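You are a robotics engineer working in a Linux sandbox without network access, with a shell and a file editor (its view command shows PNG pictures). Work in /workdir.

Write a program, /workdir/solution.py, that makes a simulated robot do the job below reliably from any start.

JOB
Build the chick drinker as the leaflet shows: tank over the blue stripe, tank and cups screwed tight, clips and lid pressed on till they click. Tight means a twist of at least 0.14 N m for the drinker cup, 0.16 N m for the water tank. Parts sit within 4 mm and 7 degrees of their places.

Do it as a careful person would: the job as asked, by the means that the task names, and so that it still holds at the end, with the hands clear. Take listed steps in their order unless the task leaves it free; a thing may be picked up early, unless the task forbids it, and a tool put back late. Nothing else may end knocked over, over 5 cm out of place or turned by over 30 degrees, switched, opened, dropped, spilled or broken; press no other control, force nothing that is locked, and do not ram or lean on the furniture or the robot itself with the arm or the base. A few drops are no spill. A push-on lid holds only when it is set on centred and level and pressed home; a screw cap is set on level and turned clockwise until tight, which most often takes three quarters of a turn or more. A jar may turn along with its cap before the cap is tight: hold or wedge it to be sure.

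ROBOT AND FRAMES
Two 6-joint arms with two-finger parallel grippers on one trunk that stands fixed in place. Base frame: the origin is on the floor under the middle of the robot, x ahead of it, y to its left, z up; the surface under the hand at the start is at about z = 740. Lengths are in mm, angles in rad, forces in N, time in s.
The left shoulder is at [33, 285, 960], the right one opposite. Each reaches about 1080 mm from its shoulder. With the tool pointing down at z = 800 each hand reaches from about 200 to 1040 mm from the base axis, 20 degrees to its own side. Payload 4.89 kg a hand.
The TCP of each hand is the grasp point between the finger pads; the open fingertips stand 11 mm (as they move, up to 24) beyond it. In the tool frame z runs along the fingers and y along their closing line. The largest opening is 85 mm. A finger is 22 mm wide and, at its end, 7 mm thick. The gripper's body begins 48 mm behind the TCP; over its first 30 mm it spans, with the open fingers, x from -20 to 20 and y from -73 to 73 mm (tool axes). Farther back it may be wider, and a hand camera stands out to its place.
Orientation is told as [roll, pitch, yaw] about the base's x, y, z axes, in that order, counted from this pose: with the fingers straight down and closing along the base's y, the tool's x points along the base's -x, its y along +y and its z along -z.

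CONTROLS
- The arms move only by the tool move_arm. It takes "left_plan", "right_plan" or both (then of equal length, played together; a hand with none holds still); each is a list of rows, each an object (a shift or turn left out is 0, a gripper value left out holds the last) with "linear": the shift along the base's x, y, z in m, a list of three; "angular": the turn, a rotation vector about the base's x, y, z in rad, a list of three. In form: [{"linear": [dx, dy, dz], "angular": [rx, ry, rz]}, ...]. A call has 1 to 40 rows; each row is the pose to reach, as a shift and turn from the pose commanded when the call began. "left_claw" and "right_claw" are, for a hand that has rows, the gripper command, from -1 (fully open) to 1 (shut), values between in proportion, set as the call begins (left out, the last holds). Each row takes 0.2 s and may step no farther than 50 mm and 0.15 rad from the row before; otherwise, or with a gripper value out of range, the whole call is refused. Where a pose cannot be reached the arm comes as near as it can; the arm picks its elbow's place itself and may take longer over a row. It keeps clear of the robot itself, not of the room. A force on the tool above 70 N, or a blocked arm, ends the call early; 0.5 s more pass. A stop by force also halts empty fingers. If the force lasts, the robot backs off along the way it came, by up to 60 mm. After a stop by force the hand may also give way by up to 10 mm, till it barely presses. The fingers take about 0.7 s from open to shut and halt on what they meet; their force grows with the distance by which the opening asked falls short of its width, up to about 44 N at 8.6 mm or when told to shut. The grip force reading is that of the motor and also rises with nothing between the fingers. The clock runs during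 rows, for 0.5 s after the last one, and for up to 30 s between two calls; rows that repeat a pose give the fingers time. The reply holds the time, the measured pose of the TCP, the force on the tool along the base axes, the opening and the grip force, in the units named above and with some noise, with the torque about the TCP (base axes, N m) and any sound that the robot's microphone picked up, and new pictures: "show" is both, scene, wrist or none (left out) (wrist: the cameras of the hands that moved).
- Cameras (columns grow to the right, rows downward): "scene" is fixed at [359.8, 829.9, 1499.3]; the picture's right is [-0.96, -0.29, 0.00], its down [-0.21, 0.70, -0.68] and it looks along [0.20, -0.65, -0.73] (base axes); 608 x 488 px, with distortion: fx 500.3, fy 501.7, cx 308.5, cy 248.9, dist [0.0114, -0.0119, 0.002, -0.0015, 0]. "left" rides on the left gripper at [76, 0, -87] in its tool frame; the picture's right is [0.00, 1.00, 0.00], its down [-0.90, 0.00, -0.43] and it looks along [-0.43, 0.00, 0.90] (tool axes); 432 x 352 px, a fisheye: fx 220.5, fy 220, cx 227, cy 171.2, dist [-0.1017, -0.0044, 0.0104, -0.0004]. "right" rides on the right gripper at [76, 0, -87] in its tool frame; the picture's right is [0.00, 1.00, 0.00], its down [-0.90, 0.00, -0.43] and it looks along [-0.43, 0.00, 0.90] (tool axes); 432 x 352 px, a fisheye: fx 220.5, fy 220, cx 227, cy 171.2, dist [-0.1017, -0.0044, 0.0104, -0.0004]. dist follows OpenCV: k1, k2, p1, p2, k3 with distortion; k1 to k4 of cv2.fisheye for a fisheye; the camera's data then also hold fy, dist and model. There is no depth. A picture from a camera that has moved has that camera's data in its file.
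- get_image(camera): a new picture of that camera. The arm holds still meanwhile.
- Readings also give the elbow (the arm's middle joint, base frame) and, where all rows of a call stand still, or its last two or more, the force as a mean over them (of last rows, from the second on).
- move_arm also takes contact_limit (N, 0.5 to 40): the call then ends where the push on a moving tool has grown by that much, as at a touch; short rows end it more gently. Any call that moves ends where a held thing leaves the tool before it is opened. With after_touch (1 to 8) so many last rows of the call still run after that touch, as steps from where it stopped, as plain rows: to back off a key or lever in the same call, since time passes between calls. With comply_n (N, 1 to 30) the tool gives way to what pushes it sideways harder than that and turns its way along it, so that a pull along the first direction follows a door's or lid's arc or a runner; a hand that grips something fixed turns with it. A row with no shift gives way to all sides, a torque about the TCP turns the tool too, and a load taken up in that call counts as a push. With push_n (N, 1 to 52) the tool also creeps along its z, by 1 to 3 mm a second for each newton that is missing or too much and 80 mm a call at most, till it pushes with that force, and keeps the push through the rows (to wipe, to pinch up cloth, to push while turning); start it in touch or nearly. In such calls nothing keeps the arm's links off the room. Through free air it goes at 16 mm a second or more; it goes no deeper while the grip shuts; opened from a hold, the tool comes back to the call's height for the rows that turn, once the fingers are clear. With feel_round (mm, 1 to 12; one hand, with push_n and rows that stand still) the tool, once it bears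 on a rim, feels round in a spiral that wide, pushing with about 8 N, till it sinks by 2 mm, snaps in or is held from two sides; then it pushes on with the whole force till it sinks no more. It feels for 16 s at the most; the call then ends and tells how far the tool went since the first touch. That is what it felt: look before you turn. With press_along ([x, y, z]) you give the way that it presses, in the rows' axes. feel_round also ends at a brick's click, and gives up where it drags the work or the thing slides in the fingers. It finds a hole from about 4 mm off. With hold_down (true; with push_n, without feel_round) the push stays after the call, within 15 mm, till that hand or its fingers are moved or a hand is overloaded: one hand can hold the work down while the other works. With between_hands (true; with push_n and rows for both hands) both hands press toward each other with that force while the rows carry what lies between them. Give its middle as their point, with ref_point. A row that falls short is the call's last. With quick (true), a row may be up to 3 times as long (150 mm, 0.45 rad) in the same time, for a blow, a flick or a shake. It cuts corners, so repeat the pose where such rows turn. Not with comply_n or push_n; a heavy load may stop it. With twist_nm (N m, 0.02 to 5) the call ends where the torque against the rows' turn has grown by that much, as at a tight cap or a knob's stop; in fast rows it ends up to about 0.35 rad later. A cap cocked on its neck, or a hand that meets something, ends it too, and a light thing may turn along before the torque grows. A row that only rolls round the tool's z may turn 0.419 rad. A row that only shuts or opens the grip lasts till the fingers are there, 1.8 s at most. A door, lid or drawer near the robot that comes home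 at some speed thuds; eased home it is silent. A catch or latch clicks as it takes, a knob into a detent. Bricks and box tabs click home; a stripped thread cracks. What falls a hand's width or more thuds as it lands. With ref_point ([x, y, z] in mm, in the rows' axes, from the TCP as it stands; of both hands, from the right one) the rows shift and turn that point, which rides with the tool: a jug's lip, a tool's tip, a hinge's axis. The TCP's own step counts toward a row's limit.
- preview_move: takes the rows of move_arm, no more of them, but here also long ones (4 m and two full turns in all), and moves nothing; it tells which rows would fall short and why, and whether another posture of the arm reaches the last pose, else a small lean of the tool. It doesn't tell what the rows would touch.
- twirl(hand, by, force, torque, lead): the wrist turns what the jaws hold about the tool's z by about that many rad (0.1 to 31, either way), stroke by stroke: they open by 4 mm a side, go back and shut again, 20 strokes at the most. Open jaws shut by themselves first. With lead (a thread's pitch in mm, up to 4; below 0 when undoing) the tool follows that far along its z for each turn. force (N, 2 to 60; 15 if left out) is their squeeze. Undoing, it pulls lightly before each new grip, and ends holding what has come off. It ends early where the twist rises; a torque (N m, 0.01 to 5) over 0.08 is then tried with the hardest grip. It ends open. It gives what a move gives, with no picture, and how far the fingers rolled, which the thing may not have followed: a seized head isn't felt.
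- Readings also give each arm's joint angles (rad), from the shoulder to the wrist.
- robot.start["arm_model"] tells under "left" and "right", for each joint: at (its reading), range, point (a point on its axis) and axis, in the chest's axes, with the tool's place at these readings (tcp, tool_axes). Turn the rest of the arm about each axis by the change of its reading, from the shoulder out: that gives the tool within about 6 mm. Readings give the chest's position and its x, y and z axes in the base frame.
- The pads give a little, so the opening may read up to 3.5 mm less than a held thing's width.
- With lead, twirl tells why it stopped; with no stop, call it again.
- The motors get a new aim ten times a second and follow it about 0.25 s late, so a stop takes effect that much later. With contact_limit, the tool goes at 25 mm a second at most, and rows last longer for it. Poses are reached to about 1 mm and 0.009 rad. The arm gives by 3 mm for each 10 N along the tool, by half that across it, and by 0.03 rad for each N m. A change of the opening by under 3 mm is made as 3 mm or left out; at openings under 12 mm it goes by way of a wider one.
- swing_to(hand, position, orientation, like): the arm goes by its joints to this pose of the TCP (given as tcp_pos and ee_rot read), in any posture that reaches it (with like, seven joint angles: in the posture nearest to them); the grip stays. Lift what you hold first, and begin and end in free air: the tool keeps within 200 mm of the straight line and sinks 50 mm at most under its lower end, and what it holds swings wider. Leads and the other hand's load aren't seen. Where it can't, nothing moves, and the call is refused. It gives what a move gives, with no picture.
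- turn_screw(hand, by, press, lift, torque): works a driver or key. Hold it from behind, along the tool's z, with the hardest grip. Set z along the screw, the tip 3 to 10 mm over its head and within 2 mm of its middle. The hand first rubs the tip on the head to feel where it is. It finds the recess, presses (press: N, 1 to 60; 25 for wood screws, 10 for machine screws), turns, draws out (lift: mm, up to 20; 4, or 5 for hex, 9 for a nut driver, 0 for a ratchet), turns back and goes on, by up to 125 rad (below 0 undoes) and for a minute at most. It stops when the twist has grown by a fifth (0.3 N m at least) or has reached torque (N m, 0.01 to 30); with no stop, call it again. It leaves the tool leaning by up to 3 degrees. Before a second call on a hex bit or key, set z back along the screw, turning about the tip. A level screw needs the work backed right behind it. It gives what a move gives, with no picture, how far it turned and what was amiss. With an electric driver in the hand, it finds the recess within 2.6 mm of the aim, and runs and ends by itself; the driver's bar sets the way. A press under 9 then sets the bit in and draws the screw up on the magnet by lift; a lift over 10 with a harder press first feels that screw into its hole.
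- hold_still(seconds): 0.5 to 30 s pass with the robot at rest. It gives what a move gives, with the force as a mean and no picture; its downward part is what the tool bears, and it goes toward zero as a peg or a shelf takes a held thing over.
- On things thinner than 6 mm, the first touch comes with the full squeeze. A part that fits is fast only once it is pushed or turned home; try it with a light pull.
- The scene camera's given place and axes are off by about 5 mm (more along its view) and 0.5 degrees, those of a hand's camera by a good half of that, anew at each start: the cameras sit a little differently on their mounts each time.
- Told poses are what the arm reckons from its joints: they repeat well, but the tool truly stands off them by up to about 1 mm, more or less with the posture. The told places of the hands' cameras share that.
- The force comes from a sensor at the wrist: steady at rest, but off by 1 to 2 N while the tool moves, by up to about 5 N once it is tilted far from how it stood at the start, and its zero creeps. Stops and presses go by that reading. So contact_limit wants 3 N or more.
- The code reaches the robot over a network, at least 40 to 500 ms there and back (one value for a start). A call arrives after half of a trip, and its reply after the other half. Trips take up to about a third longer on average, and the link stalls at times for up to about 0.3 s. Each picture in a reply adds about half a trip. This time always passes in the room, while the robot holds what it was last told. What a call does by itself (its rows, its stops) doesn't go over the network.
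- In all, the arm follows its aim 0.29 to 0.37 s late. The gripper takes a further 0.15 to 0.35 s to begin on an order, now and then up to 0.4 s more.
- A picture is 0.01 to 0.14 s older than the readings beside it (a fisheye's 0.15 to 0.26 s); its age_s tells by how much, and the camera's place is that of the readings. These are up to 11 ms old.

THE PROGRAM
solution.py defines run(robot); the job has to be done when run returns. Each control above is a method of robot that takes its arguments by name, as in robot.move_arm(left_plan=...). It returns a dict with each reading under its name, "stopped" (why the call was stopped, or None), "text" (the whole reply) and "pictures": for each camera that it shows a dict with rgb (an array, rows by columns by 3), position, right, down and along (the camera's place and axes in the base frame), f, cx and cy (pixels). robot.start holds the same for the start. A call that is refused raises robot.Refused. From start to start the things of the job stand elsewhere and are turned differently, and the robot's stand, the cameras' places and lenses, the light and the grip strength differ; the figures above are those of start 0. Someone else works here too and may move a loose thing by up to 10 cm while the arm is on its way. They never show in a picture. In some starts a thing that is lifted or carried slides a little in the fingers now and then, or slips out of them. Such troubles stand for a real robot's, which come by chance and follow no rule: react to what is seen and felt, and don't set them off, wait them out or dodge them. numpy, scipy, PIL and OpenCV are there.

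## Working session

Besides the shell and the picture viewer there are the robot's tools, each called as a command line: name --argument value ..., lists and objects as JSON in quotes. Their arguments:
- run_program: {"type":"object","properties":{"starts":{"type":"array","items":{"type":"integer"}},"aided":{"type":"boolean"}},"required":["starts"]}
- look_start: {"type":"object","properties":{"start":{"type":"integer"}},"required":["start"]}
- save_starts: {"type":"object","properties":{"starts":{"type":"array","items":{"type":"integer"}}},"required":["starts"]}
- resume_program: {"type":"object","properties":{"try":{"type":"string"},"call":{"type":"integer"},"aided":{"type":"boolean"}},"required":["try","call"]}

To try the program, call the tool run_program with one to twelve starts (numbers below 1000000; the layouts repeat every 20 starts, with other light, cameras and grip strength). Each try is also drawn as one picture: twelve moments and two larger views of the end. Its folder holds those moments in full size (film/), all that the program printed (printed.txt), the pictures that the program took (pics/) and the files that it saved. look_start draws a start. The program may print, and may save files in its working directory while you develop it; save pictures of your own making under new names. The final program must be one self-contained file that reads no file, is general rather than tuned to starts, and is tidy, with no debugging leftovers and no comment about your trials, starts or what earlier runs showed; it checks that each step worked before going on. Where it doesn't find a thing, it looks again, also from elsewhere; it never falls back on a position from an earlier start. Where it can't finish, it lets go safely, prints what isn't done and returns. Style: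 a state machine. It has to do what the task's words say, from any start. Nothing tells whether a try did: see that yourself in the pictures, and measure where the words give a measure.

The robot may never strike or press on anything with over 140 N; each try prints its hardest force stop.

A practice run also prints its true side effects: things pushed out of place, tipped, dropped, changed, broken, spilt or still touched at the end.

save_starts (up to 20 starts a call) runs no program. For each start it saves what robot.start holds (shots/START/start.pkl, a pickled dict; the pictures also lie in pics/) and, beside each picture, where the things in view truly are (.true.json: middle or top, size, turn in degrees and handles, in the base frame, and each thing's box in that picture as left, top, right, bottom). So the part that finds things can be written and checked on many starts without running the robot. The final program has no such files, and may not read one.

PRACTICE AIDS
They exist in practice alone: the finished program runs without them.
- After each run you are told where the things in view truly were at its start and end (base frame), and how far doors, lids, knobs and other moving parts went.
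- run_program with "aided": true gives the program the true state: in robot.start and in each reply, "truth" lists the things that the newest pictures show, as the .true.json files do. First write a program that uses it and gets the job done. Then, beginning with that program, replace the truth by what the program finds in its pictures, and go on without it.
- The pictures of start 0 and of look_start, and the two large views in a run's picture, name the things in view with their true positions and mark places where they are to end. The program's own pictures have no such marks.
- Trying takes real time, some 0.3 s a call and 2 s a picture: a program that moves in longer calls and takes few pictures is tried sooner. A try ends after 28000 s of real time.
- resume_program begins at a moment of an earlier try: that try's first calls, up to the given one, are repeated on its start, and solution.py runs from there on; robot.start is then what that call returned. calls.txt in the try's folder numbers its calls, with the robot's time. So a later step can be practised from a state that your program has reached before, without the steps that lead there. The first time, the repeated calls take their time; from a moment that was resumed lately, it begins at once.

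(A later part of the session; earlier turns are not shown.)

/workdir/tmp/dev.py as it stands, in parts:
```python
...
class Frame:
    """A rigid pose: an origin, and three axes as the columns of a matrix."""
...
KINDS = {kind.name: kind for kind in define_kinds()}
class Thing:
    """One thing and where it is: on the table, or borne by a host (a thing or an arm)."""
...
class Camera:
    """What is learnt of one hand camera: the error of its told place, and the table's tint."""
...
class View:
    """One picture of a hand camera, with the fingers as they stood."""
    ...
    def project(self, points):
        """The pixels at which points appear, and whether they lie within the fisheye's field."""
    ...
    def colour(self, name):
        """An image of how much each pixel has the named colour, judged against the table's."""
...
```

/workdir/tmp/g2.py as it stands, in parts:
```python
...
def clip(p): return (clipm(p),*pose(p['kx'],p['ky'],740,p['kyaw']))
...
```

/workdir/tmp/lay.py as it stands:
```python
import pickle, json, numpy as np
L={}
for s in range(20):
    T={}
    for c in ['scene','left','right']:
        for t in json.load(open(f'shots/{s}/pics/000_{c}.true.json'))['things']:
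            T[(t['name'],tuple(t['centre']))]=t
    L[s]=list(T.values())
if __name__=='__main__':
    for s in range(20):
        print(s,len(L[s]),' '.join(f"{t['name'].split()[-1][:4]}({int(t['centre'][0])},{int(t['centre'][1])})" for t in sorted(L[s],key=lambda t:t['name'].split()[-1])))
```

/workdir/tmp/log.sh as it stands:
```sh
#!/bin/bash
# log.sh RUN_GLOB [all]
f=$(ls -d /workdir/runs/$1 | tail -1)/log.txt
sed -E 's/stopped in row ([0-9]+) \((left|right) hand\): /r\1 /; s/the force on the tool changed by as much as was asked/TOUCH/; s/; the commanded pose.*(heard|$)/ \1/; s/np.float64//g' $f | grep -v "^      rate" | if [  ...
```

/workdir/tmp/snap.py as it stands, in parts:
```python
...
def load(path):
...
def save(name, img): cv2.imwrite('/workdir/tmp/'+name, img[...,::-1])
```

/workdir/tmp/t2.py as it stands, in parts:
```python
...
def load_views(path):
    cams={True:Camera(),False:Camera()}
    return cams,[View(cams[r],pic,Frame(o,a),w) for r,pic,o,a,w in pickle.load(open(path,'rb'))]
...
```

run_program --starts '[0,3,4,7,12,15]' --aided true

```text
start 0: the simulator could not run this start; take another

start 3: the simulator could not run this start; take another

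start 4: the program crashed; ended at 663 s after 265 calls; force stops 0; side effects: drink cup0 on the floor; drink tank is still touched; picture: runs/019_start4/film.png
truly, at the start (base frame, mm): square pipe middle [557.0, 224.0, 755.0], turned -174.0 degrees; end plug middle [898.0, 472.0, 752.0], turned -60.0 degrees; end plug middle [603.0, 505.0, 752.0], turned 122.0 degrees; cup float middle [614.0, 14.0, 761.0], turned -129.0 degrees; cup float middle [719.0, 93.0, 761.0], turned 68.0 degrees; cup float middle [866.0, -23.0, 761.0], turned -78.0 degrees; tank strainer middle [942.0, 153.0, 760.0], turned 10.0 degrees; saddle clip middle [747.0, 142.0, 749.0], turned 102.0 degrees; saddle clip middle [977.0, 352.0, 749.0], turned -95.0 degrees; drinker cup middle [722.0, 5.0, 759.0], turned 101.0 degrees; drinker cup middle [746.0, -269.0, 759.0], turned -154.0 degrees; drinker cup middle [953.0, -287.0, 759.0], turned 52.0 degrees; water tank middle [905.0, -153.0, 810.0], turned 52.0 degrees; tank lid middle [705.0, 387.0, 754.0], turned -28.0 degrees; drinker stand middle [835.0, 230.0, 779.0], turned -90.0 degrees
truly, at the end (base frame, mm): square pipe middle [835.0, 230.0, 811.0], turned -90.0 degrees; end plug middle [898.0, 472.0, 752.0], turned -60.0 degrees; end plug middle [603.0, 505.0, 752.0], turned 122.0 degrees; cup float middle [614.0, 14.0, 761.0], turned -129.0 degrees; cup float middle [758.0, 44.0, 751.0], turned 142.0 degrees; cup float middle [865.0, -24.0, 761.0], turned -77.0 degrees; tank strainer middle [942.0, 153.0, 760.0], turned 10.0 degrees; saddle clip middle [835.0, 150.0, 814.0], turned 90.0 degrees; saddle clip middle [835.0, 310.0, 814.0], turned -91.0 degrees; drinker cup middle [463.0, -493.0, 19.0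], turned 52.0 degrees; drinker cup middle [720.0, -187.0, 762.0], turned -136.0 degrees; drinker cup middle [953.0, -287.0, 759.0], turned 52.0 degrees; water tank middle [848.0, -34.0, 891.0], turned 68.0 degrees; tank lid middle [538.0, -143.0, 754.0], turned -46.0 degrees; drinker stand middle [835.0, 230.0, 779.0], turned -90.0 degrees; leaflet middle [1136.0, 95.0, 873.0], turned -91.0 degrees
Traceback (most recent call last):
  File "solution.py", line 1793, in run
    if it == 0: self.approach()
                ~~~~~~~~~~~~~^^
  File "solution.py", line 1582, in approach
    view = self.look_from(pick.arm, pick.lookout, pick.grip.width + Planner.SPREAD)
  File "solution.py", line 1358, in look_from
    self.travel(arm, goal, width)
    ~~~~~~~~~~~^^^^^^^^^^^^^^^^^^
  File "solution.py", line 1350, in travel
    self.follow_route(arm, goal, width)
    ~~~~~~~~~~~~~~~~~^^^^^^^^^^^^^^^^^^
  File "solution.py", line 1355, in follow_route
    arm.move(pose, rest=2 * (pose is goal), width=width)
    ~~~~~~~~^^^^^^^^^^^^^^^^^^^^^^^^^^^^^^^^^^^^^^^^^^^^
  File "solution.py", line 947, in move
    raise Trouble(f'the {self.side} arm fell short')
<run_path>.Trouble: the right arm fell short

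During handling of the above exception, another exception occurred:

Traceback (most recent call last):
  File "solution.py", line 1833, in run
    Drops(robot).run()
    ~~~~~~~~~~~~~~~~^^
  File "solution.py", line 1829, in run
    self.recover()
    ~~~~~~~~~~~~^^
  File "solution.py", line 1737, in recover
    arm.move(self.planner.raised(arm, arm.pose, height), 20)
    ~~~~~~~~^^^^^^^^^^^^^^^^^^^^^^^^^^^^^^^^^^^^^^^^^^^^^^^^
  File "solution.py", line 947, in move
    raise Trouble(f'the {self.side} arm fell short')
<run_path>.Trouble: the right arm fell short

start 7: the program ran to its end; ended at 845 s after 386 calls; force stops 0; side effects: none; picture: runs/019_start7/film.png
truly, at the start (base frame, mm): square pipe middle [704.0, 64.0, 755.0], turned -86.0 degrees; end plug middle [966.0, 192.0, 752.0], turned 137.0 degrees; end plug middle [690.0, 381.0, 752.0], turned 119.0 degrees; cup float middle [589.0, 69.0, 761.0], turned -67.0 degrees; cup float middle [855.0, -400.0, 761.0], turned -169.0 degrees; cup float middle [627.0, -396.0, 761.0], turned 76.0 degrees; tank strainer middle [790.0, -195.0, 760.0], turned 157.0 degrees; saddle clip middle [961.0, 62.0, 749.0], turned -28.0 degrees; saddle clip middle [781.0, 363.0, 749.0], turned 161.0 degrees; drinker cup middle [876.0, -267.0, 759.0], turned 146.0 degrees; drinker cup middle [891.0, -161.0, 759.0], turned -116.0 degrees; drinker cup middle [639.0, -216.0, 759.0], turned 108.0 degrees; water tank middle [1027.0, -277.0, 810.0], turned -143.0 degrees; tank lid middle [868.0, 348.0, 754.0], turned 116.0 degrees; drinker stand middle [835.0, 80.0, 779.0], turned -90.0 degrees
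truly, at the end (base frame, mm): square pipe middle [835.0, 80.0, 811.0], turned -90.0 degrees; end plug middle [966.0, 192.0, 752.0], turned 137.0 degrees; end plug middle [561.0, 343.0, 752.0], turned 64.0 degrees; cup float middle [596.0, -110.0, 761.0], turned -46.0 degrees; cup float middle [660.0, 40.0, 751.0], turned -51.0 degrees; cup float middle [718.0, 6.0, 761.0], turned 77.0 degrees; tank strainer middle [689.0, -90.0, 760.0], turned 117.0 degrees; saddle clip middle [835.0, 0.0, 814.0], turned -90.0 degrees; saddle clip middle [835.0, 160.0, 814.0], turned 90.0 degrees; drinker cup middle [652.0, -219.0, 759.0], turned 143.0 degrees; drinker cup middle [873.0, -18.0, 804.0], turned -132.0 degrees; drinker cup middle [837.0, -93.0, 762.0], turned 126.0 degrees; water tank middle [1027.0, -277.0, 810.0], turned -143.0 degrees; tank lid middle [572.0, 144.0, 754.0], turned 175.0 degrees; drinker stand middle [835.0, 80.0, 779.0], turned -90.0 degrees

start 12: the program ran to its end; ended at 621 s after 287 calls; force stops 0; side effects: drink cup0 on the floor; drink float1 on the floor; picture: runs/019_start12/film.png
truly, at the start (base frame, mm): square pipe middle [727.0, 279.0, 755.0], turned -92.0 degrees; end plug middle [876.0, 603.0, 752.0], turned 147.0 degrees; end plug middle [956.0, 302.0, 752.0], turned -155.0 degrees; cup float middle [642.0, -47.0, 761.0], turned -58.0 degrees; cup float middle [749.0, 77.0, 761.0], turned 83.0 degrees; cup float middle [720.0, -93.0, 761.0], turned -136.0 degrees; tank strainer middle [749.0, 3.0, 760.0], turned 142.0 degrees; saddle clip middle [641.0, 425.0, 749.0], turned -41.0 degrees; saddle clip middle [824.0, 495.0, 749.0], turned 174.0 degrees; drinker cup middle [868.0, -130.0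, 759.0], turned -11.0 degrees; drinker cup middle [982.0, 189.0, 759.0], turned 95.0 degrees; drinker cup middle [882.0, -50.0, 759.0], turned 168.0 degrees; water tank middle [657.0, -263.0, 810.0], turned 27.0 degrees; tank lid middle [1103.0, 424.0, 754.0], turned -89.0 degrees; drinker stand middle [835.0, 230.0, 779.0], turned -90.0 degrees
truly, at the end (base frame, mm): square pipe middle [835.0, 231.0, 811.0], turned -90.0 degrees; end plug middle [658.0, 303.0, 758.0], turned -133.0 degrees; end plug middle [461.0, -33.0, 758.0], turned 25.0 degrees; cup float middle [591.0, 186.0, 761.0], turned -56.0 degrees; cup float middle [742.0, -78.0, 761.0], turned -135.0 degrees; tank strainer middle [613.0, 282.0, 760.0], turned 152.0 degrees; saddle clip middle [545.0, 495.0, 749.0], turned -50.0 degrees; saddle clip middle [540.0, -222.0, 749.0], turned 170.0 degrees; drinker cup middle [982.0, 189.0, 759.0], turned 95.0 degrees; drinker cup middle [714.0, -79.0, 765.0], turned 116.0 degrees; water tank middle [706.0, -233.0, 810.0], turned 34.0 degrees; tank lid middle [1103.0, 424.0, 754.0], turned -89.0 degrees; drinker stand middle [835.0, 230.0, 779.0], turned -90.0 degrees

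start 15: the simulator could not run this start; take another
```

```bash
cd /workdir; ls -d runs/019*; for s in 0 3 4 7 12 15; do echo "== $s"; grep -h -E "^DROP|TROUBLE" runs/019_start$s/log.txt | cut -c1-200; done; tmp/log.sh 019_start4 all | tail -22 | cut -c1-330
```

```text
runs/019_start0
runs/019_start12
runs/019_start15
runs/019_start3
runs/019_start4
runs/019_start7
== 0
== 3
== 4
TROUBLE the clip has left the fingers
DROP cup table from [ 703.81 -176.76  938.13] to [ 720. -187.  762.] tilt 54 in stand [ 416.9  -114.47   22.  ]
DROP float over from [800.61  77.6  868.36] to [758.  44. 751.] tilt 103 in stand [185.88 -76.62  11.  ]
TROUBLE the right arm has no clear way
DROP lid table from [ 548.98 -149.38  855.59] to [ 538. -143.  754.] tilt 0 in stand [ 373.02 -296.49   14.  ]
TROUBLE the right arm has no clear way
TROUBLE the right arm fell short
== 7
TROUBLE the pipe has left the fingers
DROP plug over from [801.59 171.77 894.87] to [561. 343. 752.] tilt 180 in stand [-263.06 -275.36   12.  ]
DROP float table from [720.11   7.65 893.8 ] to [720.   8. 761.] tilt 0 in stand [  71.49 -115.43   21.  ]
DROP lid over from [811.04 184.05 868.88] to [572. 144. 754.] tilt 0 in stand [ -64.1  -263.81   14.  ]
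DROP strainer over from [835.49 -37.51 889.71] to [689. -90. 760.] tilt 180 in stand [ 169.58 -146.15   20.  ]
DROP float over from [827.56  -9.12 879.9 ] to [718.   6. 761.] tilt 0 in stand [  73.5  -117.42   21.  ]
DROP cup over from [839.96 -76.45 908.65] to [837. -93. 762.] tilt 55 in stand [172.16   1.85  22.  ]
DROP cup over from [855.65  -9.34 865.49] to [873. -18. 804.] tilt 89 in stand [97.06 37.64 64.  ]
DROP float table from [ 596.14 -109.89  856.08] to [ 596. -110.  761.] tilt 0 in stand [ 189.84 -239.1    21.  ]
DROP cup table from [ 655.1  -223.95  818.71] to [ 652. -219.  759.] tilt 0 in stand [ 298.68 -182.79   19.  ]
== 12
DROP clip table from [ 543.73 -231.02  815.6 ] to [ 540. -222.  749.] tilt 0 in stand [ 452.57 -295.63    9.  ]
DROP plug table from [685.    86.49 896.06] to [461. -33. 758.] tilt 90 in stand [ 263.64 -374.78   18.  ]
DROP strainer table from [621.31 280.74 929.7 ] to [620. 281. 760.] tilt 0 in stand [ -50.49 -216.04   20.  ]
TROUBLE the right arm has no clear way
DROP clip table from [545.88 489.76 920.67] to [545. 495. 749.] tilt 0 in stand [-264.43 -291.21    9.  ]
DROP float table from [581.87 178.33 906.89] to [591. 186. 761.] tilt 0 in stand [  44.53 -244.96   21.  ]
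DROP plug over from [820.91 311.12 902.46] to [658. 303. 758.] tilt 90 in stand [ -72.52 -178.06   18.  ]
TROUBLE the right arm has no clear way
TROUBLE the fingers met something on the way to the float
TROUBLE the right arm has no clear way
DROP cup table from [456.65  41.77 916.57] to [714. -79. 765.] tilt 90 in stand [ 309.43 -121.75   25.  ]
== 15
    #247 622s r <553.6 -195.8 1059.6 y1.839 t0.003> w85.2 F [ 0.6  1.8 -0.7] T [-0.24  0.08 -0.04]   heard: thud, thud
    #248 625s r <552.2 -196.4 839.7 y1.847 t0.005> w85.2 F [ 0.8  1.5 -0.3] T [-0.24  0.12  0.  ]  
    #249 picture [-0.39  0.5   0.45]
    #250 630s r <484.5 -130.1 840.2 y-0.241 t0.005> w85.2 F [ 0.1  0.9 -0.7] T [-0.13  0.   -0.02]  
    #251 picture [-0.09  0.61 -0.15]
    #252 636s r <575.5 -102.6 839.1 y-2.321 t0.007> w85.2 F [ 0.7  1.1 -0.8] T [-0.18  0.1  -0.02]  
    #253 picture [-0.31  0.13  0.3 ]
    #254 639s r <575.3 -103.1 939.8 y-2.321 t0.003> w68.4 F [ 0.6  1.1 -0.9] T [-0.15  0.09 -0.03]  
    #255 642s r <905.2 -152.6 939.4 y-1.832 t0.004> w68.4 F [ 0.1  1.5 -0.4] T [-0.22  0.02 -0.01]  
    #256 picture [-0.17  0.55  0.11]
  truth tank<904.9 -151.3 740.0 y-0.000 t0.000> off [-0.06  1.66  0.  ] yaw 52.0 tilt 0
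    #257 644s r <905.3 -151.0 914.0 y-1.832 t0.004> w68.4 F [0.9 1.1 0. ] T [-0.16  0.12  0.  ]  
    #258 646s r <904.9 -151.9 912.5 y-1.833 t0.007> w68.4 F [ 0.4  1.1 -0.5] T [-0.18  0.06 -0.01]  
    #259 649s r <904.4 -151.6 871.8 y-1.833 t0.005> w68.4 F [ 0.8  1.4 -0.4] T [-0.21  0.1  -0.02] {'contact_limit': 8} 
    #260 652s r <904.7 -150.6 871.9 y-1.833 t0.005> w54.4 F [ 0.8  0.9 -0.3] T [-0.17  0.14 -0.02]  
    #261 654s r <904.6 -151.0 939.2 y-1.833 t0.003> w54.4 F [ 0.4  0.8 -1.2] T [-0.14  0.06 -0.04]  
TROUBLE the right arm has no clear way
    #262 656s r <881.1 -158.9 1006.9 y-1.833 t0.003> w54.4 F [ 0.5  1.1 -1.2] T [-0.16  0.07 -0.04]  
    #263 658s r <836.4 -36.9 1007.3 y-1.576 t0.009> w54.4 F [ 0.7  1.2 -1.5] T [-0.16  0.11 -0.04]  
    #264 661s r <865.1 -22.1 886.5 y-1.569 t0.014> w59.6 F [-5.  -1.3 47.7] T [-0.29  0.08 -0.02]  
TROUBLE the right arm fell short
    #265 663s r <850.1 -29.4 925.7 y-1.569 t0.006> w59.6 F [ 0.1  1.6 -1. ] T [-0.27  0.03 -0.05]  
```

```bash
cd /workdir && for s in 0 3 15; do ls runs/019_start$s | head -30 | tr '\n' ' '; echo; tail -3 runs/019_start$s/log.txt | cut -c1-250; cat runs/019_start$s/printed.txt | tail -3; done; df -h /workdir | tail -1; du -sh runs; free -m; ls runs/019*/drop*.pkl | wc -l
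```

```text
log.txt pics printed.txt solution.py 
    #28 65s l <733.1 179.8 1064.8 y1.946 t0.002> w85.3 F [-0.6 -0.3 -0.3] T [ 0.02 -0.08  0.  ]  
    #29 68s l <732.4 180.2 882.2 y1.944 t0.006> w85.3 F [ 0.2 -0.1 -0.1] T [0.01 0.03 0.01]  
    #30 picture [-1.15 -0.72 -0.5 ]
log.txt pics printed.txt solution.py 
      rate float<884.0 17.3 740.0 y-0.000 t0.000> 1.60 1.60
      rate float<896.1 19.8 740.0 y-0.000 t0.000> 0.89 0.89
      rate float<928.1 -181.4 740.0 y-0.000 t0.000> 0.12 0.12
log.txt pics printed.txt solution.py 
    #28 64s l <783.9 80.0 1065.2 y1.826 t0.004> w85.1 F [ 0.3  1.1 -0.6] T [-0.18  0.03  0.  ]  
    #29 66s l <783.3 80.2 882.1 y1.831 t0.004> w85.1 F [0.5 0.  0.1] T [0.02 0.06 0.02]  
    #30 picture [-0.84 -0.69 -0.55]
/dev/vda        252G  2.2G   79G   3% /
732M	runs
               total        used        free      shared  buff/cache   available
Mem:            3984         333        3563          13         308        3651
Swap:              0           0           0
19
```

```bash
cd /workdir && dmesg 2>/dev/null | tail -5 | cut -c1-200; for s in 0 3 4 7 12 15; do stat -c '%y %n' runs/019_start$s/solution.py runs/019_start$s/log.txt | cut -c12-19,36-; done; cat > tmp/t_mem.py <<'EOF'
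from snap import *
import resource
from t2 import load_views
views = load_views('/workdir/runs/018_start2/views.pkl') if 0 else None
EOF
sed -n 1,30p tmp/t2.py
```

```text
09:04:55 runs/019_start0/solution.py
09:06:23 runs/019_start0/log.txt
09:05:24 runs/019_start3/solution.py
09:06:17 runs/019_start3/log.txt
09:04:56 runs/019_start4/solution.py
09:33:23 runs/019_start4/log.txt
09:05:27 runs/019_start7/solution.py
09:35:59 runs/019_start7/log.txt
09:04:56 runs/019_start12/solution.py
09:33:16 runs/019_start12/log.txt
09:04:56 runs/019_start15/solution.py
09:06:23 runs/019_start15/log.txt
from snap import *
os.chdir('/workdir')
import lay
def truth_things(s):
    out=[]
    for t in lay.L[s%20]:
        n=t['name'].split()[-1]
        if n in KINDS and n!='leaflet':
            if any(o.kind.name==n and norm(o.pose.origin[:2]-t['centre'][:2])<3 for o in out): continue
            out.append(Thing(KINDS[n],Frame.upright(*t['centre'][:2],TABLE,np.radians(t['yaw']))))
    return out
def load_views(path):
    cams={True:Camera(),False:Camera()}
    return cams,[View(cams[r],pic,Frame(o,a),w) for r,pic,o,a,w in pickle.load(open(path,'rb'))]
if __name__=='__main__':
    cams,views=load_views('runs/015_start0/views.pkl')
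    th=truth_things(0); print(th)
    cams[True].error=Frame((-2.99,0.21,-1.79),turned(np.array([-0.28,0.31,0.15])/100))
    cams[False].error=Frame((-2.13,-2.84,-4.17),turned(np.array([-0.34,-0.04,-0.6])/100))
    adjust(views,th,th,SLIDING,[],(4,3,2,1.5))
    t0=truth_things(0)
    for it in range(6):
        print([(c.error.origin,100*turn_of(c.error.axes)) for c in cams.values()], th[[t.kind.name for t in th].index('stand')])
        adjust(views,th,th,SLIDING,list(cams.values()),(2,1.5,1.5))
    for t,g in zip(th,t0): print(t.kind.name,g.pose.origin,t.pose.origin-g.pose.origin)
    # stand in each view alone
    st=th[[t.kind.name for t in th].index('stand')]; p0=st.pose
    for i,v in enumerate(views):
        st.pose=p0
        if len(Outline(v,st,th))>40:
```

```bash
cd /workdir && cat > tmp/drops.py <<'EOF'
from snap import *
import glob
def load_drop(p):
    d = pickle.load(open(p, 'rb'))
    def unpack(vs):
        out = []
        for v in vs:
            cam = Camera(); cam.error = Frame(*v['error']); cam.tints = list(v['tints'])
            out.append(View(cam, v['pic'], Frame(*v['tool']), v['width']))
        return out
    things = [Thing(KINDS[n], Frame(o, a)) for n, o, a in d['things'] if n in KINDS]
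    return unpack(d['wide']), unpack(d['close']), things, KINDS[d['kind']], d['truth'], d['lead']
def crop(view, img, c, size=90, scale=2):
    c = view.project(np.array(c))[0].astype(int)
    x0 = int(np.clip(c[0]-size//2, 0, 432-size)); y0 = int(np.clip(c[1]-size//2, 0, 352-size))
    return cv2.resize(img[y0:y0+size, x0:x0+size], None, fx=scale, fy=scale, interpolation=cv2.INTER_CUBIC), x0, y0
if __name__ == '__main__':
    rows = []
    for p in sorted(glob.glob('/workdir/runs/' + sys.argv[1])):
        wide, close, things, kind, g, lead = load_drop(p)
        if g['tilt'] < 5 and kind.name != 'clip': continue
        row = []
        for v in close:
            row.append(crop(v, (255*(v.lens['rgb']/255)**0.7).astype(np.uint8), g['centre'], 70)[0])
        for v in close:
            row.append(crop(v, np.dstack([(255*v.colour(kind.marks[0].colour)).astype(np.uint8)]*3), g['centre'], 70)[0])
        row = np.hstack(row); cv2.putText(row, '%s %d' % (kind.name, g['tilt']), (3, 14), 0, 0.5, (255, 255, 0), 1)
        rows.append(row)
    while len(rows) % 2: rows.append(0*rows[0])
    save('c.png', np.vstack([np.hstack(rows[i:i+2]) for i in range(0, len(rows), 2)]))
EOF
python3 tmp/drops.py '019*/drop*.pkl'
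```

```text
(no output)
```

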